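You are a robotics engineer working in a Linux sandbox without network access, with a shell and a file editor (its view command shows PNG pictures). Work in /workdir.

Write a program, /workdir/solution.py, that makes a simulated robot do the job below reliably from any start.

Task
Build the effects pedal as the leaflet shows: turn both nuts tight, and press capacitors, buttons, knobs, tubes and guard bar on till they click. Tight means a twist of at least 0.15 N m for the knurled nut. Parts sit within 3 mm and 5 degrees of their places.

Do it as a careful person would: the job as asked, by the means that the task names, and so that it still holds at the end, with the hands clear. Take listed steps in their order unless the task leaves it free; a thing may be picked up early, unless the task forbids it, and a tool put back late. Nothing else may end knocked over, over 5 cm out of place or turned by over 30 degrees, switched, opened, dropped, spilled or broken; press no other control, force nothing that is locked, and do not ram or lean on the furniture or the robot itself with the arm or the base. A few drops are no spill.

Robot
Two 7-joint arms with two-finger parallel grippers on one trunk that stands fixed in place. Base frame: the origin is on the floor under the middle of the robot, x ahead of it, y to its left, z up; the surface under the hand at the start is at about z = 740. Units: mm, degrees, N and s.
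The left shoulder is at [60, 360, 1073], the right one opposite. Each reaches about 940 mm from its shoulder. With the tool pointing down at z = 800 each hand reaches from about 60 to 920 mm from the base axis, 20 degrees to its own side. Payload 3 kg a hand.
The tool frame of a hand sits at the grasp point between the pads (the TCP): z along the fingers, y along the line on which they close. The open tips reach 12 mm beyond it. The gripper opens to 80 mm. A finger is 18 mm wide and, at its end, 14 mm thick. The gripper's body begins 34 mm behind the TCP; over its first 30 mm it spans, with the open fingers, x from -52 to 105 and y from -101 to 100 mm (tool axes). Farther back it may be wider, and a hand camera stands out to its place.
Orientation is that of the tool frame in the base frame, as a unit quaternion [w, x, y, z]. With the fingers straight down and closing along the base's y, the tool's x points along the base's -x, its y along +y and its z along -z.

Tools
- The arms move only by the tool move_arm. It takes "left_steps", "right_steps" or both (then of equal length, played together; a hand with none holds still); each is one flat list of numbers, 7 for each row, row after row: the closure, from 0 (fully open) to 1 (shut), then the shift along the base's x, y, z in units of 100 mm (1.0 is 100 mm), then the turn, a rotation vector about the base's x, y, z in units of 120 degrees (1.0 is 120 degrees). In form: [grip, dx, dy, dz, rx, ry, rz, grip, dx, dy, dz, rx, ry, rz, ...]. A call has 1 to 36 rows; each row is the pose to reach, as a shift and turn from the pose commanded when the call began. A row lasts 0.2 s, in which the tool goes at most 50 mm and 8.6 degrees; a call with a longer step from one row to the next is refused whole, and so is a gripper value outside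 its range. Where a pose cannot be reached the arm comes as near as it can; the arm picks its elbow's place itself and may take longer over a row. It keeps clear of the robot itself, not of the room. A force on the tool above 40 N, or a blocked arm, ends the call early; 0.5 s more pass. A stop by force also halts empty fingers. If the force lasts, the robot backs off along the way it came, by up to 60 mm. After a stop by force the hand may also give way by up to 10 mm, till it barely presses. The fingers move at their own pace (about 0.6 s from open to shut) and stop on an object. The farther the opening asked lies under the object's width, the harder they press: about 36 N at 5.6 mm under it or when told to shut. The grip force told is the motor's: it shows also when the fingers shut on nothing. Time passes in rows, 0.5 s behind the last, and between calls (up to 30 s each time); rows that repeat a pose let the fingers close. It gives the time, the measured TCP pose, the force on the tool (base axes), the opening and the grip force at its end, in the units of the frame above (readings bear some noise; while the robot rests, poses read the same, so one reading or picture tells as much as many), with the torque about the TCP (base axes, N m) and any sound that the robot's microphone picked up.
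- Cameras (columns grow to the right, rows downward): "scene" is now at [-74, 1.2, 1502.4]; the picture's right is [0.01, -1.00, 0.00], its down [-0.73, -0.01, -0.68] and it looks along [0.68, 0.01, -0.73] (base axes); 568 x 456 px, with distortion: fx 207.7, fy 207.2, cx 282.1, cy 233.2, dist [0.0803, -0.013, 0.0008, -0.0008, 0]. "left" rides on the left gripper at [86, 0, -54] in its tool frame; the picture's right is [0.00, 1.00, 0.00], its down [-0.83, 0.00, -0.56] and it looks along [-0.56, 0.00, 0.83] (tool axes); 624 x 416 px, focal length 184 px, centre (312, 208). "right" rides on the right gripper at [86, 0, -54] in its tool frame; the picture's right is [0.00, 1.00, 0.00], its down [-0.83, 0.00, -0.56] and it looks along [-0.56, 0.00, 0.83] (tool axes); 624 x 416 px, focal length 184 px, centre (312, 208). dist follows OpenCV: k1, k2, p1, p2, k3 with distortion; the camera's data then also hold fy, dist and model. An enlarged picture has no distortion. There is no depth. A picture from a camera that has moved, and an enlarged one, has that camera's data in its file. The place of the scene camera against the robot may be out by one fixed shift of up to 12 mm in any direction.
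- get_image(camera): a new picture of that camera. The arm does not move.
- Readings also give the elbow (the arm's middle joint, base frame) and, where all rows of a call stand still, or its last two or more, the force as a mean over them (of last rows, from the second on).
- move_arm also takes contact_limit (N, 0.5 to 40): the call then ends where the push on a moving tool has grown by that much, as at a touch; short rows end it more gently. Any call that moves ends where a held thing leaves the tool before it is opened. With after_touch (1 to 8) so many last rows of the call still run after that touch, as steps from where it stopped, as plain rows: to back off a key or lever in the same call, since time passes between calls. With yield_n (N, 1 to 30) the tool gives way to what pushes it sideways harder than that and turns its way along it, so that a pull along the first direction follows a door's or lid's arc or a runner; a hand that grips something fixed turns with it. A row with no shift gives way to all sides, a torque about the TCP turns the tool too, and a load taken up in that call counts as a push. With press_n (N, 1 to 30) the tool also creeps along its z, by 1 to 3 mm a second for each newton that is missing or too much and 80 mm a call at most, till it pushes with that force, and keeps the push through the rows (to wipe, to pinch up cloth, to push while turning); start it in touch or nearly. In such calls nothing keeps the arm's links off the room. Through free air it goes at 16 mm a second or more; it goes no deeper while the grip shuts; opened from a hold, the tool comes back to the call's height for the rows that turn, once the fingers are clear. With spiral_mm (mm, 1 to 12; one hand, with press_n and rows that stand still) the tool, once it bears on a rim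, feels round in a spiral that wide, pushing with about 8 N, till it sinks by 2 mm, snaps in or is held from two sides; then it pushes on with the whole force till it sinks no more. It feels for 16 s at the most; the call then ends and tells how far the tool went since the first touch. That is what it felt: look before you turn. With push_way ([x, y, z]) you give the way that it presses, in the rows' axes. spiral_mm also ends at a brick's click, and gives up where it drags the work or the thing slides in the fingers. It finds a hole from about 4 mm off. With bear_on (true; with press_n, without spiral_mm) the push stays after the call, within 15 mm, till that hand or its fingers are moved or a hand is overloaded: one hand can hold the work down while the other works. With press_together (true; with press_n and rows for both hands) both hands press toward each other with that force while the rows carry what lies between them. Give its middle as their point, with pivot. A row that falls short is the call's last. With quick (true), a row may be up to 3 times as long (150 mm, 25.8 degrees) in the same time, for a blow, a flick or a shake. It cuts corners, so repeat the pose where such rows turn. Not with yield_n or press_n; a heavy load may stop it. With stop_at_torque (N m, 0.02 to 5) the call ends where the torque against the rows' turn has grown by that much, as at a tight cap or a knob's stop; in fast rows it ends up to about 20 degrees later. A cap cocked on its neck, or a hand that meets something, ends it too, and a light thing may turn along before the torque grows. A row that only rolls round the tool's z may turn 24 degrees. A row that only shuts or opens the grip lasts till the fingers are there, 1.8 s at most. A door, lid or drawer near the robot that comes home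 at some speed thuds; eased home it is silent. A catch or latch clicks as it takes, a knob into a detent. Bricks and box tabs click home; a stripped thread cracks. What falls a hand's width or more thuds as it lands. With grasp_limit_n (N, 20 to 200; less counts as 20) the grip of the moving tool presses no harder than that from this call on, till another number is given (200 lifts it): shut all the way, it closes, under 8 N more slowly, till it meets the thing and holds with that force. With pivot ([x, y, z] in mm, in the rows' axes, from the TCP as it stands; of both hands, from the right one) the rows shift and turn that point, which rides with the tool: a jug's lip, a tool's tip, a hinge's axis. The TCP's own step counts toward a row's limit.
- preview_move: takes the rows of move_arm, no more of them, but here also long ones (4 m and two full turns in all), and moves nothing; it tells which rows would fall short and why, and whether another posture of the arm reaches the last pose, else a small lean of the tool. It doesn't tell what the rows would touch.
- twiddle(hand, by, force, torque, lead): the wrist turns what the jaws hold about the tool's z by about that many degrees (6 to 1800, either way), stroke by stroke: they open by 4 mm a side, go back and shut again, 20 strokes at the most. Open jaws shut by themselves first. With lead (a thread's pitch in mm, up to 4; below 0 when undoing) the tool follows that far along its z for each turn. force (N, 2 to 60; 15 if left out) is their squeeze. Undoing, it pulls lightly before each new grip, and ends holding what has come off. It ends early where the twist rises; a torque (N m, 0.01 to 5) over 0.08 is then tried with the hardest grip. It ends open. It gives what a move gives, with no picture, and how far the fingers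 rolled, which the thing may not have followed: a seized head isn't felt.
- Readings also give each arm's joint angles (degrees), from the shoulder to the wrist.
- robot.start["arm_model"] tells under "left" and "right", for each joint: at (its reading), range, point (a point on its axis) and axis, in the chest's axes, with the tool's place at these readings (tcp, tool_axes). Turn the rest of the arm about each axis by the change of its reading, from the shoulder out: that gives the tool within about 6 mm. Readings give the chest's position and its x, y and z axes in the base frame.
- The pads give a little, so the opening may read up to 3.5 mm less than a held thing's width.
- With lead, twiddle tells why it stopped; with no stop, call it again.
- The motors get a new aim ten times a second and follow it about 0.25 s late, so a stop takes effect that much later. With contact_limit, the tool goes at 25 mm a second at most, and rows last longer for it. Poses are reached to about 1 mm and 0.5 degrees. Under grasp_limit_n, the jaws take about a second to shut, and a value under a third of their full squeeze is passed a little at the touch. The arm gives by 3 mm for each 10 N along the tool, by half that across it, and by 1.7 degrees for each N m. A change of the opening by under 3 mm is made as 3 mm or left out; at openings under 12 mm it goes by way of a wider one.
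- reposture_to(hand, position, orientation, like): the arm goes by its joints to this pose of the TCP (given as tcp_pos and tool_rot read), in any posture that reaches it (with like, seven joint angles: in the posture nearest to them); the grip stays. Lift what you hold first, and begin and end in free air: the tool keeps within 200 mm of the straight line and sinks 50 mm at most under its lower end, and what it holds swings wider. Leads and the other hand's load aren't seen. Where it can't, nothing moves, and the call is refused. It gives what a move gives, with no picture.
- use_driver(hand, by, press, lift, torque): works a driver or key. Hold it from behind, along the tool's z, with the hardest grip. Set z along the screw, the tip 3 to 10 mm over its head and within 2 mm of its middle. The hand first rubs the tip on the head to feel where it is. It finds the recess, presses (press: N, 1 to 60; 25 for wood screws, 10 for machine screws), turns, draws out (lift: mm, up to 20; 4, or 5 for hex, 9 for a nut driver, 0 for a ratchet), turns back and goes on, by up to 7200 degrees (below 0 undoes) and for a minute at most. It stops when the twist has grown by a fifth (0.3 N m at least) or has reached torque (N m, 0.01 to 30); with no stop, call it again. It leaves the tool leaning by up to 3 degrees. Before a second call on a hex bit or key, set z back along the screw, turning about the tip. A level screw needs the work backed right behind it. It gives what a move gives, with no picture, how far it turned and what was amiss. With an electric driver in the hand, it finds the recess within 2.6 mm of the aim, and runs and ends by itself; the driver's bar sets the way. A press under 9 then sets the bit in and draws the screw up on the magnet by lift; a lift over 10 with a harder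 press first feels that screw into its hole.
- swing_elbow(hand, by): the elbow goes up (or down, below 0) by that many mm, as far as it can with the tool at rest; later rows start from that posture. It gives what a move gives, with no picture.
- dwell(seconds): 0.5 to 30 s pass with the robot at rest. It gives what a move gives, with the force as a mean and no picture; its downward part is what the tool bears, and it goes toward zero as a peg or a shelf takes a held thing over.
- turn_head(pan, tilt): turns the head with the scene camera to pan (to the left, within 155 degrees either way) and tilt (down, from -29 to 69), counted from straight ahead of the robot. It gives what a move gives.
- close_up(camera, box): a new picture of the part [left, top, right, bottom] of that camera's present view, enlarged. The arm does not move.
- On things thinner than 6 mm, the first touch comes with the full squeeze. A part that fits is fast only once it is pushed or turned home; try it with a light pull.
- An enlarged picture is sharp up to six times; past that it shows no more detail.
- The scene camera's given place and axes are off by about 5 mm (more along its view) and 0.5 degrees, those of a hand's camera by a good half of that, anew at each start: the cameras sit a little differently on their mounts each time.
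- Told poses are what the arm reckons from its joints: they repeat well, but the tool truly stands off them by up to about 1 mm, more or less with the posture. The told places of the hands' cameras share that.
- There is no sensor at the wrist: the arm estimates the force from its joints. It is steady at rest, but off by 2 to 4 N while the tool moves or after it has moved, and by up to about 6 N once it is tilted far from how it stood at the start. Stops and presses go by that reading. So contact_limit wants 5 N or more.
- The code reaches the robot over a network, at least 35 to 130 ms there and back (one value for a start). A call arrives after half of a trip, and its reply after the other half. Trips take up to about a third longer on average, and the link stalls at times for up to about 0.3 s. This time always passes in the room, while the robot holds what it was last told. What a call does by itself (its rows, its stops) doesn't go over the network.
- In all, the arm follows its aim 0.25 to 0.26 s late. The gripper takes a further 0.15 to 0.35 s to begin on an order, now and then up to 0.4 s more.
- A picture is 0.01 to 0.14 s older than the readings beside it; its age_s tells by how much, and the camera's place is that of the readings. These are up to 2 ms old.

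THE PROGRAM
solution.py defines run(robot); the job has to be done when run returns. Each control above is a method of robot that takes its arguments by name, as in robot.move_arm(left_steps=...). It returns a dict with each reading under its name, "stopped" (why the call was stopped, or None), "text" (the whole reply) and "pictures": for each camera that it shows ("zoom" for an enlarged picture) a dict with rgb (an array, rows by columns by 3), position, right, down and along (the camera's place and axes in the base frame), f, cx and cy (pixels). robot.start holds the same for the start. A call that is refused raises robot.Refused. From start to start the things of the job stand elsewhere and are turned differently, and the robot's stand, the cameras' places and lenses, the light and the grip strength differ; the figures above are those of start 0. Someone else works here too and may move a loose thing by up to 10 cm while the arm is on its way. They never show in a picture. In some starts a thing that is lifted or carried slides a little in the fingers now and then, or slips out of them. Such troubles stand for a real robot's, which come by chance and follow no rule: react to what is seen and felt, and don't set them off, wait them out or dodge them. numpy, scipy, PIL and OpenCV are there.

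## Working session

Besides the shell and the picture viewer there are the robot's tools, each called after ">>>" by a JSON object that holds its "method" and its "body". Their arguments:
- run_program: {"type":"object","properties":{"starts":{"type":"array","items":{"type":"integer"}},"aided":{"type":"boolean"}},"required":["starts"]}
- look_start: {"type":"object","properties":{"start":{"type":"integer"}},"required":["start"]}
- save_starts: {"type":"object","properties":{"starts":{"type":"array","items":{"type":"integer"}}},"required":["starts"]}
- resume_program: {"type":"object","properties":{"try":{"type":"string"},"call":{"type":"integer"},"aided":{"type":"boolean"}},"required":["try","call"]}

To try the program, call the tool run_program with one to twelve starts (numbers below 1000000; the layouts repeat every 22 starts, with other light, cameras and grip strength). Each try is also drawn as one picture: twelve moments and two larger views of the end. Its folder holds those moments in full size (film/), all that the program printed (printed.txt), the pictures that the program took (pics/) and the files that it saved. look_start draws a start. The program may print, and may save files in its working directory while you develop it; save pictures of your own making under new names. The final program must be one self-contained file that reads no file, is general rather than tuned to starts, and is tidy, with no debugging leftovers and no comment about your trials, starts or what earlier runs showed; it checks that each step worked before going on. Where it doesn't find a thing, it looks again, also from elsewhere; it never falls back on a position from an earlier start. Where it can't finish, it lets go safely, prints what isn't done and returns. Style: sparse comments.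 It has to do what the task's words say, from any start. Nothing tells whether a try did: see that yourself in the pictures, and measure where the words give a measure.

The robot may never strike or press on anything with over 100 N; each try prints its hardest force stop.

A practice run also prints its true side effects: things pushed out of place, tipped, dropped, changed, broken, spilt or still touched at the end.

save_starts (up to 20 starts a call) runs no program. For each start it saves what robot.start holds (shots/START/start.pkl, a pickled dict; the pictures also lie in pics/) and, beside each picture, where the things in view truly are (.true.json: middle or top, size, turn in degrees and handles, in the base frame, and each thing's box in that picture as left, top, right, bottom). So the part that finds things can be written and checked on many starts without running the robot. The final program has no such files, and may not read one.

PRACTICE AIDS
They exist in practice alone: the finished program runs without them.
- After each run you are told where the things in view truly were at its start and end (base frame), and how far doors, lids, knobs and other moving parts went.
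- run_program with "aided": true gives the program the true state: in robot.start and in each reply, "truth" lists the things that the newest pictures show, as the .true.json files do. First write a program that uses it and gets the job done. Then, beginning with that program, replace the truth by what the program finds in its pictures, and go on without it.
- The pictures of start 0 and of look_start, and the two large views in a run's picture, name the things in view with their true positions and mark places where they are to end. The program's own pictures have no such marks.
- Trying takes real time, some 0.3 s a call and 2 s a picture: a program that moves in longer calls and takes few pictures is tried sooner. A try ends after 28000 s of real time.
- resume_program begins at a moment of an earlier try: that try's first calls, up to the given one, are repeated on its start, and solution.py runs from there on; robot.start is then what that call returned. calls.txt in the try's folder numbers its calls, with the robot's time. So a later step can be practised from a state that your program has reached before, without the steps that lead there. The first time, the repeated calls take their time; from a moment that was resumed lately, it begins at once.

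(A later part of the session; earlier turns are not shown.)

View /tmp/a.png

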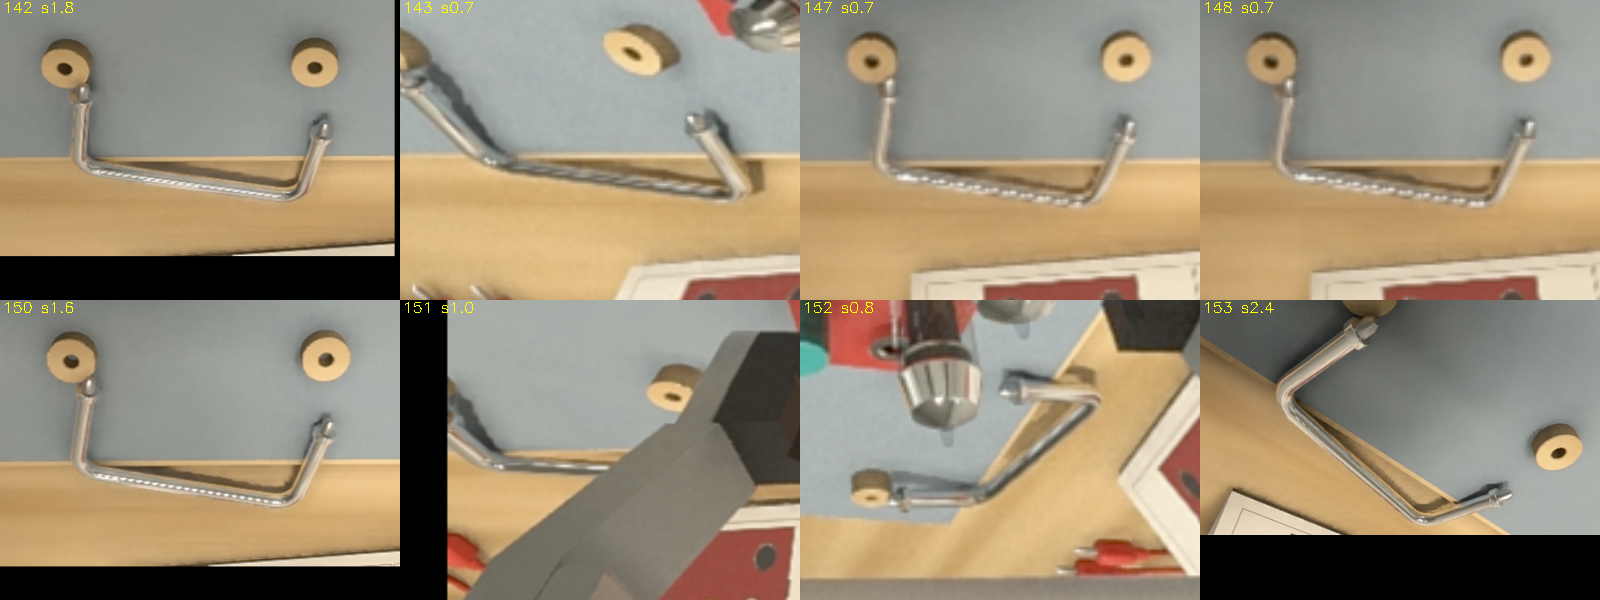

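```bash
cd /workdir && wc -l src/*.py && cat src/70_job.py
```

```text
    31 src/05_dev.py
   167 src/10_geometry.py
   266 src/20_edges.py
   235 src/30_arms.py
   197 src/35_parts.py
   393 src/40_sight.py
   327 src/50_plans.py
   131 src/60_moves.py
   270 src/65_watch.py
   502 src/70_job.py
  2519 total


# ---------------------------------------------------------------- handling parts


class Handler(Watcher):
    """Picks parts up, passes them from hand to hand and puts them down."""

    def lower(self, arm, goal, way):
        """Goes gently along a way to the goal; gives how far short of it a touch stopped the hand."""
        arm.move(goal, step=3, contact_limit=7)
        return float((goal.p - arm.pose.p) @ way)

    def take(self, arm, thing, grasp):
        opening = arm.opening
        width = arm.grip(0)
        if not grasp.least < width < grasp.width + 3:
            if width < 3:
                self.bench.mistakes.append((thing.kind, thing.pose.p))
            arm.grip(opening)
            raise Lost(f"the fingers shut at {width:.0f} mm on the {thing.kind.name}")
        arm.load, arm.grasp = thing, grasp
        arm.in_hand = aligned(thing.kind, arm.pose.inv @ thing.pose, grasp.hold.inv)
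        arm.in_hand.p[1] -= (arm.in_hand @ grasp.hold.p)[1]

    def let_go(self, arm, gap):
        thing, arm.load = arm.load, None
        thing.pose = arm.pose @ arm.in_hand
        self.bench.things.append(thing)
        arm.grip(arm.grasp.width + (4 if arm.grasp.in_holes else gap))

    def pick(self, thing, reach):
        arm, up = reach.arm, reach.grasp.way_out(reach.tool)
        arm.opening = reach.opening
        self.go(arm, reach.tool.shifted(HOVER * up))
        before, shown = thing.pose, self.landmark(thing)
        hidden_share = self.bench.screened(shown.points, arm.pose @ EYE, [thing, shown])
        there = hidden_share > 0.3 or self.update(thing, [arm.look(shown.points, 10)], 6)
        if not there or norm(before.gap(thing.pose)[:3]) > 7 or norm(before.gap(thing.pose)[3:]) > 12:
            if thing.setbacks < 2:
                raise Trouble(f"the {thing.kind.name} seems to have moved")
            thing.pose = before
        tool = thing.pose @ before.inv @ reach.tool
        clear = min(HOVER - 5, thing.bounds[1][2] - (tool @ finger_points(0))[:, 2].min() + 4)
        arm.move(tool.shifted(HOVER * up), step=10)
        arm.approach(tool.shifted((10 if reach.grasp.in_holes else clear) * up), -up)
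        short = self.lower(arm, tool, -up)
        log('pick', thing.kind.name, arm.name, 'short', short, arm.pose.gap(tool))  #DEV
        if short > 3:
            arm.failures.append(reach.tool)
            raise Lost(f"the fingers met something beside the {thing.kind.name}")
        self.take(arm, thing, reach.grasp)
        self.bench.things.remove(thing)
        arm.origin, up = arm.pose @ arm.in_hand, up if shown is thing else Z
        arm.move(arm.pose.shifted(10 * up), step=5)
        arm.move(tool.shifted(HOVER * up), step=12)

    def put_down(self, arm, pose):
        thing = arm.load
        self.go(arm, pose.shifted(HOVER * Z) @ arm.in_hand.inv)
        self.sight_load(arm)
        tool = pose @ arm.in_hand.inv
        arm.approach(tool.shifted(12 * Z))
        self.lower(arm, tool.shifted(-0.8 * Z), -Z)
        self.let_go(arm, 8)
        if arm.grasp.tipped is not None and self.landmark(thing) is thing:
            thing.pose = at_rest(thing.kind, thing.pose, self.bench)
        thing.inspected = False
        arm.move(arm.pose.shifted(HOVER * arm.grasp.way_out(arm.pose)), step=12)

    def set_aside(self, arm, onward=None):
        """Puts the load down on a free spot, or else back where it came from. The bar rather goes into its stand."""
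        bench, thing, grasp = self.bench, arm.load, arm.grasp
        back = arm.origin and best_reach(bench, [(arm, grasp, 0)], alike(thing.kind, arm.origin), [4], [thing])
        spot = back if back and thing.kind is BAR and back.pose.axis[2] > 0.9 else None
        spot = spot or onward and putting(bench, arm, grasp, thing, onward) or putting(bench, arm, grasp, thing) or back
        if not spot:
            raise Trouble(f"there is no place for the {thing.kind.name}")
        self.put_down(arm, spot.pose)

    def carry(self, thing, onward=None, bench=None):
        """Moves a part to a better place, if there is a way to; tells whether there was."""
        reach = fetching(self.bench, self.arms, thing)
        spot = reach and putting(bench or self.bench, reach.arm, reach.grasp, thing, None if upset(thing) else onward)
        log('CARRY', thing.kind.name, reach and (reach.arm.name, round(float(reach.cost), 1), reach.opening, round(angle(reach.tool.axis, -Z))), 'to', spot and spot.pose.p)  #DEV
        if spot:
            self.pick(thing, reach)
            self.put_down(reach.arm, spot.pose)
            thing.carried = True
        return bool(spot)

    def hand_over(self, giver, grasp):
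        """The giver holds the part out aslant, beside the pedal, and the other hand takes it by its top."""
        taker, thing = self.rig.other(giver), giver.load
        y = self.base.pose.p[1]
        centre = vec(590, y - 150 * np.sign(y), self.bench.level + 140)
        yaw = 0 if thing.kind is BAR else 90 * giver.side
        wanted = Pose(centre, turn(X, 45 * giver.side) @ downward(yaw)) @ grasp.hold.inv
        self.go(giver, min((wanted @ Pose(R=turn(Z, a)) @ giver.grasp.hold for a in (0, 180)), key=lambda t: t.axis[2]))
        self.sight_load(giver)
        thing.pose = aligned(thing.kind, giver.pose @ giver.in_hand, wanted)
        out, depth = thing.pose.axis, 18 if thing.kind is BAR else thing.kind.half
        taker.opening = grasp.width + 14
        self.travel(taker, (thing.pose @ grasp.hold).shifted((depth + 72) * out))
        try:
            taker.move((thing.pose @ grasp.hold).shifted((depth + 22) * out), step=15)
            picture = taker.look(thing.points, 8)
            fit = Fit(thing.kind.untoned, thing.pose, [picture], (1.5, 1.5, 1.5, 1, 1, 1), (3, 2, 1.2, 0.8, 0.5))
            log('handover', picture.id, fit.quality, fit.seen, thing.pose.gap(fit.pose), true_of(thing.kind.name, fit.pose.p))  #DEV
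            if fit.quality > 0.35:
                thing.pose = aligned(thing.kind, fit.pose, thing.pose)
            tool = thing.pose @ grasp.hold
            taker.approach(tool.shifted((depth + 3) * out), -out)
            self.lower(taker, tool, -out)
            taker.move(tool)
            self.take(taker, thing, grasp)
        except Trouble:
            taker.move(taker.pose.shifted(70 * out), step=15)
            raise
        giver.load = None
        taker.origin = next((stood(stand) for stand in self.bench.of(STAND) if thing.kind is BAR), None)
        giver.grip(giver.grasp.width + 36)
        giver.move(giver.pose.shifted(-70 * giver.pose.axis - 15 * out), step=20)
        self.park(giver)
        return taker

    def free_hands(self):
        """Lifts the hands clear, and puts down what they hold."""
        for arm in self.arms:
            if room(self.bench, arm.pose, arm.width) < 10:
                way = arm.grasp.way_out(arm.pose) if arm.grasp else rise(arm.pose)
                arm.move(arm.pose.shifted(HOVER * way), step=10)
        for arm in self.arms:
            if arm.load:
                self.set_aside(arm)


# ---------------------------------------------------------------- fitting parts

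TORQUE = 0.3
PRESS = 35
RUN_DOWN = 2050


class Fitter(Handler):
    """Takes a held part into its seat and makes it fast."""

    def planner(self, thing):
        seats = [self.place(seat) for seat in self.seats if seat.kind is thing.kind and not seat.thing]
        return Planner(self.bench, self.arms, thing, seats)

    @property
    def clicked(self):
        return "snap" in self.rig.heard or "click" in self.rig.heard

    def peek(self, arm, tool, target):
        """A pose near the tool's from which the camera looks down past the load onto the target."""
        back = -unit(tool.R[:, 0] * vec(1, 1, 0))
        P, options = target + grid((-30, 0, 30), (-30, 0, 30), [0]), []
        for shift, height in grid((0, 30, 60, 90, 120, 150), (30, 60, 90, 130)):
            pose = tool.shifted(shift * back + height * Z)
            eye = pose @ EYE
            load = pose @ arm.in_hand
            cost = (arm.strain(pose) + angle(eye - target, Z) / 10 + norm(pose.p - tool.p) / 50
                    + 10 * hidden(load.inv @ P, load.inv @ eye, arm.load.kind.solids, -3).mean()
                    + 10 * np.mean((P - eye) @ back < -0.15 * (eye[2] - target[2])))
            options.append((cost + 20 * ramp(self.leeway(arm, pose), 12, 4), pose))
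        return min(options, key=lambda option: option[0])[1]

    def line_up(self, arm):
        """Brings the load just over a seat; gives that seat and how the part is turned in it."""
        kind = arm.load.kind
        reach = self.planner(arm.load).seating(arm, arm.grasp)
        if not reach:
            raise Trouble(f"the {arm.name} hand can't bring the {kind.name} to its place")
        seat = min((s for s in self.seats if s.kind is kind and not s.thing), key=lambda s: norm(self.place(s).p - reach.pose.p))
        attitude = self.place(seat).inv @ reach.pose

        def over():
            return (self.place(seat) @ attitude).shifted((seat.entry + 12) * Z) @ arm.in_hand.inv

        self.go(arm, self.peek(arm, over(), self.place(seat).p))
        pictures = [self.look_at_pedal(arm)]
        if not self.sight_pedal(pictures):
            raise Lost("the pedal is not where it was")
        self.sight_load(arm)
        self.travel(arm, over())
        self.sight_load(arm)
        if kind is not COVER:
            pictures.append(self.look_at_pedal(arm))
            if not self.sight_pedal(pictures, 0):
                raise Lost("the pedal is not where it was")
        host = self.member(seat.host)
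        fit = self.sight_member(host, pictures, (0.5, 0.5, 0.05, 0.02, 0.02, 0.3))
        if fit.quality > 0.5:
            host.pose = fit.pose
        return seat, attitude

    def enter(self, arm, seat, tool):
        """Lowers the load into its seat. Where it lands on a rim, lifts it and tries the likeliest place that is left."""
        places, height = level_shifts(4, 0.2), seat.entry + 1.5
        off = ((places + seat.bias * unit(tool.R[:, 0] * vec(1, 1, 0))) ** 2).sum(1)
        odds = np.exp(-off / (2 * 0.75 ** 2)) + 0.04 * np.exp(-off / (2 * 1.8 ** 2))
        catch = ramp(np.linalg.norm(places[:, None] - places, axis=2), seat.catch, 0.45 * seat.catch)
        for _ in range(round(16 / seat.catch)):
            aim = tool.shifted(places[(catch @ odds).argmax()])
            arm.approach(aim.shifted(height * Z))
            self.rig.heard = ""
            self.lower(arm, aim.shifted(-3 * Z), -Z)
            miss = arm.pose.p - tool.p
            log('lower', seat.kind.name, miss, self.clicked, 'aim', (aim.p - tool.p)[:2])  #DEV
            if self.clicked or miss[2] < seat.play:
                return miss[2] > -2.7 or self.clicked
            odds *= 1 - 0.9 * catch[np.linalg.norm((places - miss)[:, :2], axis=1).argmin()]
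            height = min(miss[2], seat.entry) + 1.5
            arm.move(arm.pose.shifted(4 * Z), step=4)
        return False

    def press(self, arm, bottom):
        """Pushes straight down in steps, then rocks a little, till it clicks or the hand is down at the bottom."""
        start = aim = arm.pose.p
        sways = [0 * X] * 3 + [2 * way for way in (X, -X, Y, -Y)]
        for _ in range(24):
            if self.clicked or not sways or arm.pose.p[2] < bottom:
                break
            lacking = PRESS - arm.force[2]
            step = 0.8 * (start + sways[0] - arm.pose.p)
            step[2] = -np.clip(0.7 * lacking, -3, 3)
            if lacking < 3:
                sways.pop(0)
            reply = arm.play([arm.pose.shifted(step)] * 2)
            aim = arm.pose.p if reply["stopped"] else aim + step
            log('pressed', arm.force, arm.pose.p - start, 'aim', aim - start, self.clicked)  #DEV
        if aim is not start:
            arm.move(arm.pose.shifted(arm.pose.p - aim), step=6)

    def insert(self, arm, seat, tool):
        """Takes the load into its seat, and presses on it if it is to click; tells whether it went in."""
        entered = self.enter(arm, seat, tool)
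        if entered and seat.snaps:
            self.press(arm, tool.p[2] - 3)
        return entered

    def seat_load(self, arm):
        """Brings the load into a seat and lets go of it; gives that seat."""
        thing = arm.load
        for _ in range(2):
            seat, attitude = self.line_up(arm)
            try:
                inserted = self.insert(arm, seat, self.place(seat) @ attitude @ arm.in_hand.inv)
            except Lost as slip:
                thing.pose = (self.place(seat) @ attitude).shifted(0.6 * seat.entry * Z)
                self.bench.things.append(thing)
                raise Trouble(str(slip)) from slip
            if inserted:
                self.let_go(arm, 10 if thing.kind is NUT else 4.4)
                thing.pose, thing.fixed, seat.thing = self.place(seat) @ attitude, True, thing
                return seat
            log('RETRY')  #DEV
            arm.move(arm.pose.shifted((seat.entry + 10) * Z), step=6)
        raise Trouble(f"the {thing.kind.name} does not go into its place")

    def run_down(self, arm, p):
        """Spins the nut under the hand most of the way down its thread, with a light grip."""
        opening, left = arm.opening, RUN_DOWN
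        while left > 30:
            arm.roll(p + 1.8 * Z, 130)
            arm.grip(0, squeeze=20)
            stroke = -arm.roll(p + 1.1 * Z, max(-130, 130 - left))
            log('nut stroke', stroke, arm.width, arm.pose.p - p, arm.force)  #DEV
            arm.grip(opening)
            left -= max(stroke, 60)

    def tighten(self, arm, p):
        """Turns the nut under the hand till the twist reaches the torque; tells whether it did."""
        for _ in range(6):
            arm.move(Pose((*arm.pose.p[:2], p[2] + 1.5), arm.pose.R), step=3)
            reply = self.rig.call("twiddle", hand=arm.name, by=480, lead=1, torque=TORQUE)
            log('nut above', (arm.pose.p - p), arm.width)  #DEV
            arm.opening = arm.width
            if "torque asked" in reply["text"]:
                return True
        return False

    def press_home(self, arm, tool):
        """Presses a part that stands in its seat with the shut fingertips; tells whether it clicked."""
        self.rig.heard = ""
        self.lower(arm, tool.shifted(-5 * Z), -Z)
        self.press(arm, tool.p[2] - 5)
        log('PRESS HOME', arm.pose.p - tool.p, self.clicked)  #DEV
        return self.clicked

    def shown_at(self, thing, arm, sides):
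        """The pose in which pictures show a part that has just been let go, or None if it is not about its seat."""
        pictures = [self.look_at_pedal(arm)]
        for aside in (0, *sides):
            if aside:
                side = bearing(pictures[0].camera.p - thing.pose.p) + aside
                pictures.append(self.view(self.outline, 190, 4, [side], self.pedal))
            if self.sight_pedal(pictures):
                fit = self.sight_member(thing, pictures, (0.7, 0.7, 4, 2, 2, 2))
                if fit.quality > 0.45:
                    return fit.pose
        return None

    def check(self, arm, seat, fast):
        """Lifts the hand off a part, and judges it by its looks and by whether it felt fast."""
        thing = seat.thing
        arm.move(arm.pose.shifted((HOVER + 20) * arm.grasp.way_out(arm.pose)), step=12)
        DEV['tag'] = 'done'  #DEV
        clicked = seat.snaps and fast
        shown = self.shown_at(thing, arm, () if clicked else (70, -70))
        off = shown and thing.pose.gap(shown)
        there = shown and norm(off[:3]) < 2.5 and norm(off[3:]) < 3
        seat.done = clicked or there and (fast or seat.snaps and seat.tries > 0 and off[2] < 1)
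        seat.tries += 1
        log('DONE' if seat.done else 'NOT DONE', thing.kind.name, true_of(thing.kind.name, thing.pose.p), 't', DEV['t'])  #DEV
        if seat.done and not seat.snaps and thing.kind is not NUT:
            thing.pose = shown
        upright = shown and norm(off[:2]) < 2.5 and norm(off[3:]) < 6
        started = seat.snaps and seat.tries < 2 and (upright or not shown) or thing.kind is NUT and upright
        if not seat.done and not started:
            thing.pose, thing.fixed, seat.thing, seat.tries = shown or thing.pose, False, None, 0
            raise Trouble(f"the {thing.kind.name} does not sit in its place")

    def mount(self, arm):
        seat = self.seat_load(arm)
        fast = self.clicked or not seat.snaps
        if seat.kind is NUT:
            p = vec(*arm.pose.p[:2], (seat.thing.pose @ arm.grasp.hold).p[2])
            self.run_down(arm, p)
            fast = self.tighten(arm, p)
        self.check(arm, seat, fast)

    def finish(self, seat):
        """Goes back to a part that is in its seat but not yet fast."""
        thing = seat.thing
        grasps = seating_grasps(NUT)[:1] if seat.kind is NUT else pressing_grasps(seat.kind)
        reach = best_reach(self.bench, [(arm, grasp, grasp.cost) for arm in self.arms for grasp in grasps],
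                           alike(seat.kind, thing.pose), own=thing)
        if not reach:
            raise Trouble(f"no hand gets at the {seat.kind.name}")
        arm, hold = reach.arm, thing.pose.inv @ reach.tool
        arm.grasp, arm.opening = reach.grasp, reach.opening
        self.go(arm, reach.tool.shifted(HOVER * Z))
        if not self.sight_pedal([self.look_at_pedal(arm)]):
            raise Lost("the pedal is not where it was")
        tool = thing.pose @ hold
        arm.approach(tool.shifted((seat.entry + 3) * Z))
        if seat.kind is NUT:
            fast = self.lower(arm, tool.shifted(1.5 * Z), -Z) < 3 and self.tighten(arm, tool.p)
        else:
            fast = self.press_home(arm, tool)
        self.check(arm, seat, fast)


# ---------------------------------------------------------------- the job


class Job(Fitter):
    """Works through the leaflet, and gets over what comes between."""

    def __init__(self, robot):
        super().__init__(robot)
        self.current, self.misses = None, Counter()

    def loose(self, kind):
        return [thing for thing in self.bench.of(kind) if not thing.fixed]

    def on_pedal(self, thing):
        return bool((abs(self.base.pose.inv @ thing.pose.p)[:2] < BASE.deck.hi[:2]).all())

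    def advance(self, kind):
        """Takes one part of a kind a stage further, if one is left: to its seat, or to where it can be taken for it."""
        seats = [seat for seat in self.seats if seat.kind is kind and not seat.done]
        started = next((seat for seat in seats if seat.thing), None)
        if started:
            self.finish(started)
        elif seats:
            self.bring(kind)
        return bool(seats)

    def bring(self, kind):
        if not self.loose(kind):
            self.misses[kind] += 1
            raise (Lost if self.misses[kind] < 3 else Stuck)(f"no {kind.name} is to be found")
        thing = self.current = min(self.loose(kind), key=lambda t: t.setbacks - t.score - t.inspected / 2 - 3 * self.on_pedal(t))
        planner = self.planner(thing)
        if not thing.inspected:
            self.inspect(thing)
        reach = planner.pick(thing.pose)
        log('PLAN', kind.name, thing.pose.p, reach and (reach.arm.name, round(float(reach.cost), 1), reach.opening), 't', DEV['t'])  #DEV
        awkward = not reach or reach.cost > AWKWARD and not thing.carried and kind is not BAR
        if awkward and self.carry(thing, planner.pick):
            return
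        if not reach:
            return self.make_room(thing)
        arm, lying = reach.arm, planner.lying(thing.pose)
        self.pick(thing, reach)
        if lying:
            arm = self.hand_over(arm, planner.taking(self.rig.other(arm))[0])
        if planner.seating(arm, arm.grasp):
            self.mount(arm)
        else:
            self.set_aside(arm, planner.pick)

    def make_room(self, thing):
        """Moves away a neighbour that keeps the hands from a part."""
        def gap(other):
            return other.distance(thing.points).min()

        def in_the_way(others):
            return fetching(self.bench.with_things(t for t in self.bench.things if t not in others), self.arms, thing)

        near = sorted((t for t in self.bench.things if t is not thing and not t.fixed and gap(t) < 100), key=gap)
        if near and in_the_way(near):
            other = self.current = next((t for t in near if in_the_way([t])), near[0])
            self.inspect(other)
            if self.carry(other):
                return
        raise Trouble(f"there is no way to take the {thing.kind.name}")

    def grown(self, thing):
        """The bench with the pedal as it will be when it is the part's turn, and a little nearer to the part."""
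        things = [t for t in self.bench.things if t not in self.pedal and (t.fixed or t.kind.round or t.kind is BAR)]
        hosts = {BASE: self.base.pose.shifted(4 * unit((thing.pose.p - self.base.pose.p) * vec(1, 1, 0)))}
        things.append(Thing(BASE, hosts[BASE]))
        for seat in self.seats[:max(k for k, s in enumerate(self.seats) if s.kind is thing.kind)]:
            hosts[seat.kind] = hosts[seat.host] @ seat.place
            things.append(Thing(seat.kind, hosts[seat.kind]))
        return self.bench.with_things(things)

    def endangered(self, thing):
        """Whether a small part lies so close to the pedal that the hands couldn't get at it later."""
        if not thing.kind.round or thing.fixed or self.base.distance(thing.points).min() > 100:
            return False
        reach = fetching(self.grown(thing), self.arms, thing)
        return not reach or reach.cost > 12

    def clear_around(self):
        """Moves away one endangered part; tells whether there was one."""
        for thing in [t for t in self.bench.things if not t.cleared and t.setbacks < 2]:
            thing.cleared = not self.endangered(thing)
            if not thing.cleared:
                log('CLEAR', thing.kind.name, thing.pose.p)  #DEV
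                self.current = thing
                self.inspect(thing)
                grown = self.grown(thing)
                self.carry(thing, bench=grown.with_things({*grown.things, *self.bench.things}))
                thing.cleared = True
                return True
        return False

    def persist(self, step, kind, tries):
        """Repeats a step while it finds work. After a trouble frees the hands, and looks round if things have moved."""
        stale = None
        for _ in range(tries):
            self.current = None
            try:
                self.free_hands()
                if stale:
                    self.survey(stale)
                    stale = None
                if not step():
                    return True
            except Trouble as trouble:
                log('TROUBLE', trouble)  #DEV
                DEV['troubles'] = DEV.get('troubles', 0) + 1  #DEV
                if DEV['troubles'] > 9 and step != self.withdraw: raise Stuck('too many troubles')  #DEV
                if isinstance(trouble, Lost):
                    stale = self.current.kind if self.current else stale or kind
                if self.current:
                    self.current.setbacks, self.current.inspected = self.current.setbacks + 1, False
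            except (AttributeError, TypeError, ValueError, IndexError, KeyError, NameError, StopIteration, cv2.error):  #DEV
                log('BUG', __import__('traceback').format_exc())  #DEV
        return False

    def work(self):
        if not self.persist(self.set_up, None, 3):
            raise Stuck("the pedal's base is not to be found")
        dump_bench(self)  #DEV
        for kind, count in Counter(seat.kind for seat in self.seats).items():
            if kind in (BOARD, COVER):
                self.persist(self.clear_around, kind, 10)
            if not self.persist(lambda: self.advance(kind), kind, 6 + 7 * count):
                raise Stuck(f"the {kind.name} could not be fitted")

    def withdraw(self):
        for arm in self.arms:
            self.park(arm)


def run(robot):
    job = Job(robot)
    DEV['job'] = job  #DEV
    try:
        job.work()
    except Stuck as reason:
        print("Stopped:", reason)
    job.persist(job.withdraw, None, 3)
    missing = [seat.kind.name for seat in job.seats if not seat.done]
    print("Not done: " + ", ".join(missing) if missing else "The pedal is built.")
```

```bash
cd /workdir && cat src/65_watch.py && cat ed.py && cat dev/b11.py
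```

```text
# ---------------------------------------------------------------- keeping track

# Places for the hands to look from: ahead of the pedal, to its side, above it, and their yaw.
STATIONS = ((-65, 170, 310, 0), (90, 230, 260, 0), (-150, 60, 290, -20), (20, 330, 280, -50))


class Watcher(Mover):
    """Keeps the picture of the bench up to date."""

    def __init__(self, robot):
        super().__init__(robot)
        self.seats = leaflet_steps()
        self.base = None

    @property
    def pedal(self):
        return [self.base] + [seat.thing for seat in self.seats if seat.thing]

    @property
    def outline(self):
        return np.concatenate([thing.points for thing in self.pedal])

    def member(self, kind):
        return next(thing for thing in self.pedal if thing.kind is kind)

    def place(self, seat):
        return self.member(seat.host).pose @ seat.place

    def pedal_model(self, shown=None):
        """The whole pedal in the frame of its base; with the edges of just one part, if that is given."""
        members = [(thing, self.base.pose.inv @ thing.pose) for thing in self.pedal]
        return Model([Placed(solid, pose) for thing, pose in members for solid in thing.kind.opaque],
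                     lambda eye: [moved(np.concatenate(thing.kind.edges(pose.inv @ eye)), pose)
                                  for thing, pose in members if shown in (None, thing)])

    def move_pedal(self, pose):
        for thing in self.pedal[1:]:
            thing.pose = pose @ (self.base.pose.inv @ thing.pose)
        self.base.pose = pose

    def look_at_pedal(self, arm):
        picture = arm.look(self.outline, 4)
        if arm.load:
            picture.blinds.append((arm.pose @ arm.in_hand, arm.load.kind.solids))
        return picture

    def sight_pedal(self, pictures, radius=6):
        """Takes the pedal's place from pictures; tells whether they show it."""
        model, step, swivel = self.pedal_model(), 2 if radius < 20 else 4, min(radius, 42)
        pose = Pose((*self.base.pose.p[:2], self.bench.level), turn(Z, bearing(self.base.pose.R[:, 0])))
        poses = [pose.nudged(vec(0, 0, 0, 0, 0, yaw)) for yaw in np.arange(-swivel, swivel + 1, 1.5 * step)]
        starts = [pose, sweep(model, poses, pictures, level_shifts(radius, step), step)[0]]
        fit = max((Fit(model, start, pictures, (4, 4, 0.3, 0.1, 0.1, 3), (1.5 * step, 2, 1.2, 0.8, 0.6)) for start in starts),
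                  key=lambda f: f.quality)
        log('pedal', [p.id for p in pictures], fit.quality, fit.seen, self.base.pose.gap(fit.pose), 'z', fit.pose.p[2] - self.bench.level)  #DEV
        if fit.quality > 0.4:
            self.move_pedal(fit.pose)
        return fit.quality > 0.4 or radius < 18 and self.sight_pedal(pictures, 18)

    def relocate_pedal(self):
        for sides, radius in ((None, 18), (None, 130), ([90, 270], 130)):
            if self.sight_pedal([self.view(self.outline, 200 + radius, radius, sides, self.pedal)], radius):
                return
        raise Trouble("the pedal is nowhere to be seen")

    def sight_member(self, thing, pictures, spread):
        """Where one part of the pedal shows, given the place of the rest."""
        model, relative = self.pedal_model(thing), self.base.pose.inv @ thing.pose
        own = Model([Placed(solid, relative.inv) for solid in model.opaque],
                    lambda eye: [moved(e, relative.inv) for e in model.edges(relative @ eye)])
        fit = Fit(own, thing.pose, pictures, spread, (2.5, 1.5, 0.9, 0.6) if spread[2] > 1 else (1.2, 0.8, 0.6))
        log('member', thing.kind.name, fit.quality, fit.seen, thing.pose.gap(fit.pose))  #DEV
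        return fit

    def sight_load(self, arm):
        """Takes the load's place between the pads from a picture; it may have slid down or swung."""
        kind, tool = arm.load.kind, arm.pose
        if kind is BAR and abs(arm.in_hand.R[0, 1]) > 0.9 and abs(arm.in_hand.R[2, 2]) > 0.6:
            return  # seen end-on, it tells nothing
        model, expected = kind.untoned if kind.size < 75 else kind, tool @ arm.in_hand
        picture = arm.look(expected @ kind.points, 8)

        def fitted(pose, swivel):
            spread = (3, 3, 3, 4, 4, 4) if kind.big else (1, 0.4, 1, 0.3, swivel, 0.3)
            spread = (1, 0.1, 1, 3, 2, 0.3) if kind is BAR else spread
            return Fit(model, tool.inv @ pose, [picture], spread, (2, 1.2, 0.8, 0.5), held=True)

        fit = fitted(expected, 0.5)
        log('load', picture.id, kind.name, fit.quality, fit.seen, arm.in_hand.gap(aligned(kind, fit.pose, arm.in_hand)), true_of(kind.name, (tool @ fit.pose).p))  #DEV
        if fit.quality < 0.75:
            turns, pivot = [turn(tool.R[:, 1], a) for a in (0, -6, 6, -12, 12, -20, 20, -30, 30)], tool.p
            if kind is BAR:
                turns += [turn(np.cross(expected.R[:, 0], tool.R[:, 1]), a) for a in range(-39, 40, 3)]
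                pivot = expected @ (arm.in_hand.inv.p * vec(0, 1, 1))
            swung = [Pose(pivot, R) @ Pose(-pivot) @ expected for R in turns]
            slides = grid(np.arange(0, 10, 1.2), (-1.5, 0, 1.5)) @ vec(-rise(tool), np.cross(rise(tool), tool.R[:, 1]))
            starts = sweep(model, swung, [picture], slides, 1.6)[:len(swung) // 3]
            slid = max((fitted(pose, 2) for pose in starts), key=lambda f: f.quality)
            if slid.quality > max(fit.quality + 0.2, 0.55 if kind is BAR else 0.7):
                fit = slid
                log('SLID', fit.quality, fit.seen, arm.in_hand.gap(aligned(kind, fit.pose, arm.in_hand)), true_of(kind.name, (tool @ fit.pose).p))  #DEV
        if fit.quality > 0.55:
            arm.in_hand = aligned(kind, fit.pose, arm.in_hand)

    def set_camera(self, arm):
        """Learns how the camera sits on the hand from where it shows the open pads."""
        picture = arm.look(arm.pose @ grid((-9, 9), (-55, 55), (-7, 12)), 4)
        picture.blinds, model, steps = (), pad_model(arm.width), np.arange(-8, 8.1, 1.25)
        start = sweep(model, [picture.tool], [picture], grid(steps, steps, steps), 1.25)[0]
        fit = Fit(model, start, [picture], (4, 4, 4, 0.2, 0.2, 0.2), (1.5, 1, 0.6, 0.5))
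        log('pads', arm.name, fit.quality, picture.tool.gap(fit.pose))  #DEV
        if fit.quality > 0.75:
            arm.mount.pose = fit.pose.inv @ picture.camera
        return fit.quality > 0.75

    def level_camera(self, arm):
        """Turns the camera about the pads till the base lies level; gives the base's pose."""
        tools = [Pose(self.base.pose.p + vec(-back, arm.side * aside, 200) - R @ EYE, R)
                 for back, aside, lean, yaw in grid((55, 90, 130), (0, 50), (0, -15), (0, -25, -50))
                 for R in [turn(Z, yaw * arm.side) @ turn(Y, lean) @ DOWN]]
        tools.sort(key=lambda tool: arm.strain(tool) + angle(tool @ EYE - self.base.pose.p, Z) / 10)
        for tool in tools[:9:4]:
            self.go(arm, tool)
            if self.set_camera(arm):
                break
        picture = arm.look(self.base.points, 18)
        start = locate(BASE, self.base.pose.p, [picture], self.bench, 20).pose
        fit = Fit(BASE, start, [picture], (5, 5, 5, 1.5, 1.5, 2), (4, 3, 2, 1.2, 0.8, 0.6))
        if fit.quality < 0.4:
            raise Lost("the base is not where it seemed to be")
        tool = picture.tool.p
        level = Pose(tool, swing(fit.pose.axis, Z)) @ Pose(-tool)
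        arm.mount.pose = picture.tool.inv @ level @ picture.camera
        log('level', arm.name, fit.quality, (level @ fit.pose).p, rotvec(level.R))  #DEV
        return level @ fit.pose

    def find_base(self):
        for x, y in ((480, 200), (620, 180), (380, 260), (560, 330)):
            found = []
            for arm in self.arms:
                self.travel(arm, Pose((x, arm.side * y, self.bench.level + 330), downward(0)))
            for arm in self.arms:
                picture = arm.look(grid((x - 110, x + 360), (-220, 220), [self.bench.level]))
                if not arm.mount.cast.any():
                    arm.mount.cast = mat_tint(picture, self.bench.cells[::6, ::6].reshape(-1, 3))
                found += View([picture], self.bench).sightings(BASE, 4)
            log('find', [(round(t.score, 2), t.pose.p.round()) for t in found])  #DEV
            if found and best(found).score > 0.4:
                return best(found)
        raise Trouble("the pedal's base is nowhere to be seen")

    def set_up(self):
        """Finds the pedal's base, learns the cameras from it, and maps the bench around it."""
        self.base = self.find_base()
        self.bench.things = [self.base]
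        poses = [self.level_camera(arm) for arm in self.arms]
        self.base.pose = poses[0].toward(poses[1], 0.5)
        self.bench = bench = Bench(self.base.pose.p.copy())
        bench.things, tiles, wide = [self.base], [], []
        for arm, pictures in self.overview(*STATIONS[0]):
            tiles.append(pictures)
            wide.append(arm.look(arm.pose @ grid([0], (-900, 900), [0])))
            arm.mount.cast = mat_tint(wide[-1], bench.middle + grid(range(-130, 131, 10), range(-250, 251, 10), [0]))
        bench.things.append(find_leaflet(bench, wide))
        find_mat(bench, [View(pictures, bench, 0) for pictures in tiles])
        views = [View(pictures, bench) for pictures in tiles]
        wanted = {STAND: 1} | Counter(seat.kind for seat in self.seats if seat.kind is not BAR)
        take_stock(bench, views, wanted)
        bench.things += find_holders(bench, views)
        self.search(wanted, wanted, STATIONS[1:])

    def overview(self, ahead, aside, height, yaw):
        """Each arm with its pictures of its half of the bench."""
        x, y, z = middle = self.bench.middle
        for arm in self.arms:
            tool = Pose((np.clip(x + ahead, 330, 780), y + arm.side * aside, z + height), downward(yaw * arm.side))
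            if np.isfinite(arm.strain(tool)):
                arm.opening = 80
                self.go(arm, tool)
                yield arm, [arm.look(middle + grid(xs, arm.side * vec(*ys), [0]))
                            for xs in ((-240, -5), (-35, 215)) for ys in ((-60, 180), (150, 400))]

    def rounds(self, stations):
        """Views of the bench from one place after another; in between, views on and around the pedal."""
        for k, station in enumerate(stations):
            yield [View(pictures, self.bench) for _, pictures in self.overview(*station)]
            for side in (180, 90, 270, 0) if k == 1 else ():
                pictures = [self.view(self.outline, 210, 45, [side], self.pedal)]
                top = [thing for thing in self.pedal if thing.kind.deck][-1]
                yield [View(pictures, self.bench), View(pictures, self.bench, on=top)]

    def search(self, wanted, needed, stations):
        """Looks for the wanted things till those of the needed kinds are all found."""
        rounds = self.rounds(stations)
        log('stock', *[f'{t.kind.name[:5]} {t.score:.2f} {t.pose.p.round()}' for t in self.bench.things if not t.fixed])  #DEV
        while any(sum(thing.sure for thing in self.bench.of(kind)) < wanted[kind] for kind in needed):
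            views = next(rounds, None)
            if views is None:
                return self.bench.mistakes.clear()
            take_stock(self.bench, views, wanted)
            log('stock', *[f'{t.kind.name[:5]} {t.score:.2f} {t.pose.p.round()}' for t in self.bench.things if not t.fixed])  #DEV

    def survey(self, needed):
        """Finds the pedal and the loose parts afresh, above all those of one kind."""
        self.relocate_pedal()
        wanted = {STAND: 1} | Counter(seat.kind for seat in self.seats)
        doubted = [Thing(BAR, bar.pose, SURE) for bar in self.bench.of(BAR) if not bar.fixed and needed is not BAR]
        self.bench.things = [thing for thing in self.bench.things if thing.fixed] + doubted
        self.search(wanted, [needed], STATIONS)

    def landmark(self, thing):
        """What shows best where a thing is: for the bar its stand, as long as it is in there."""
        stands = self.bench.of(STAND) if thing.kind is BAR and thing.pose.axis[2] > 0.9 else []
        return next((stand for stand in stands if norm(stood(stand).p - thing.pose.p) < 12), thing)

    def blinded(self, picture, own):
        """The picture, less what other things hide."""
        picture.blinds = [*picture.blinds, *((t.pose, t.kind.opaque) for t in self.bench.things
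                                             if t.kind.big and t not in own and t.kind.edges)]
        return picture

    def update(self, thing, pictures, radius=8):
        """Takes a thing's place from close pictures; tells whether they show it."""
        shown = self.landmark(thing)
        pictures = [self.blinded(picture, [thing, shown]) for picture in pictures]
        seen = refine(shown, pictures, self.bench, radius)
        log('see', thing.kind.name, [p.id for p in pictures], seen.score, seen.pose.p, shown.pose.gap(aligned(seen.kind, seen.pose, shown.pose)), 'tilt', angle(seen.pose.axis, Z), true_of(thing.kind.name, seen.pose.p))  #DEV
        rivals = (BUTTON, CREAM_KNOB) if thing.kind is NUT and not thing.inspected else ()
        if seen.score < FAINT or any(refine(Thing(kind, seen.pose), pictures, self.bench).score > max(seen.score, 0.68)
                                     for kind in rivals):
            return False
        shown.pose = aligned(shown.kind, seen.pose, shown.pose)
        if shown is not thing:
            thing.pose = aligned(BAR, stood(shown), thing.pose)
        return True

    def inspect(self, thing):
        """Makes sure of a thing from close by: where it lies, which end is its top, and what lies next to it."""
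        kind, bench = thing.kind, self.bench
        own = [thing, self.landmark(thing)]
        distance, thing.inspected = 130 + 0.9 * kind.size, False

        def telling(angles):
            return [bearing(s * thing.pose.axis) + 90 * (kind is TUBE) + a for s in SIDES for a in angles]

        def see(pictures, radius):
            if not self.update(thing, pictures, radius):
                bench.mistakes.append((kind, thing.pose.p))
                raise Lost(f"the {kind.name} is not where it was seen")
            thing.pose, clarity = right_way_round(thing, pictures)
            log('marks', clarity, thing.pose.axis)  #DEV
            return clarity > 0.5

        lying = kind.round and kind is not NUT and abs(thing.pose.axis[2]) < 0.6
        pictures = [self.view(thing.points, distance, 14 if kind.big else 32, telling((-25, 25)) if lying else None, own)]
        clear = see(pictures, 10)
        tilted = not lies_flat(thing, bench, 8 if kind.big else 3)
        if not clear or (tilted or kind is BAR) and own[1] is thing:
            first = bearing(pictures[0].camera.p - thing.pose.p)
            sides = [first - 80, first + 80] if clear else [a for a in telling((-30, 0, 30)) if abs(wrap(a - first)) > 40]
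            pictures.append(self.view(thing.points, distance, 25, sides, own))
            see(pictures, 8)
        for other in bench.things:
            if other not in own and not other.fixed and other.kind is not BAR and other.distance(thing.points).min() < 45:
                fit = Fit(other.kind, other.pose, pictures[:1], (2, 2, 0.5, 2, 2, 3), (2.5, 1.5, 1))
                if fit.quality > 0.55 and fit.seen > 0.4:
                    other.pose = fit.pose
        thing.inspected = True
def sub(f,a,b):
    f='/workdir/src/'+[x for x in __import__('os').listdir('/workdir/src') if x.startswith(f)][0]
    s=open(f).read(); assert s.count(a)==1,(f,a,s.count(a)); open(f,'w').write(s.replace(a,b))
def between(f,a,b,new):
    f='/workdir/src/'+[x for x in __import__('os').listdir('/workdir/src') if x.startswith(f)][0]
    s=open(f).read(); assert s.count(a)==1,(f,a,s.count(a)); i=s.index(a); j=s.index(b,i+len(a)) if b else len(s); open(f,'w').write(s[:i]+new+s[j:])
from lib import *
data=pickle.load(open('/tmp/bars.pkl','rb'))
shifts=level_shifts(7,0.25)
def score(p,ih,mode):
    pose=p.tool@ih; eye=pose.inv@p.camera.p; c=vec(0,58*np.sign(eye[1]),-29)
    ring=rim(1,0,ANY,n=48)[:,0]
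    ring=ring[~hidden(c+4.9*ring,eye,BAR.solids[:3],0)]
    def at(r): return pose@(c+shifts[:,None]+r*ring)
    if mode==0:
        def g(r): return ramp(p.tint(at(r))[...,0],0.55,0.25)
        return (g(4.8)-g(6.2)/2-g(3.2)/2).mean(1)
    if mode==1:
        def g(r): return np.log(p.colour(at(r))[...,1]+10)
        m=g(5.0); return (np.tanh((m-g(6.1))/0.4)+np.tanh((m-g(3.4))/0.4)).mean(1)/2
    if mode==2:
        def g(r): return np.log(p.colour(at(r))[...,1]+10)
        m=g(5.1); return (np.tanh(np.minimum(m-g(6.1),m-g(3.4))/0.3)).mean(1)
ims=[]
for (f,i),(_,j) in zip(data[::2],data[1::2]):
    L=load('/workdir/runs/'+f[f.index('02'):]); ps=[L[i],L[j]]; ih=ps[0].load[1]; s=f'{f[f.index("02"):]:12s}'
    for mode in (0,1,2):
        sc=[score(p,ih,mode) for p in ps]; b=[shifts[x.argmax()][:2] for x in sc+[sum(sc)]]
        s+=f' | {b[2][0]:5.2f} {b[2][1]:5.2f} q{sum(sc).max()/2:.2f} d{norm(b[0]-b[2]):.1f} {norm(b[1]-b[2]):.1f}'
    t=[t for t in ps[1].truth if 'guard' in t['name']][0]; pose=ps[1].tool@ih
    print(s,'true',(pose.inv@t['centre'])[:2].round(1),t['tilt'])
```

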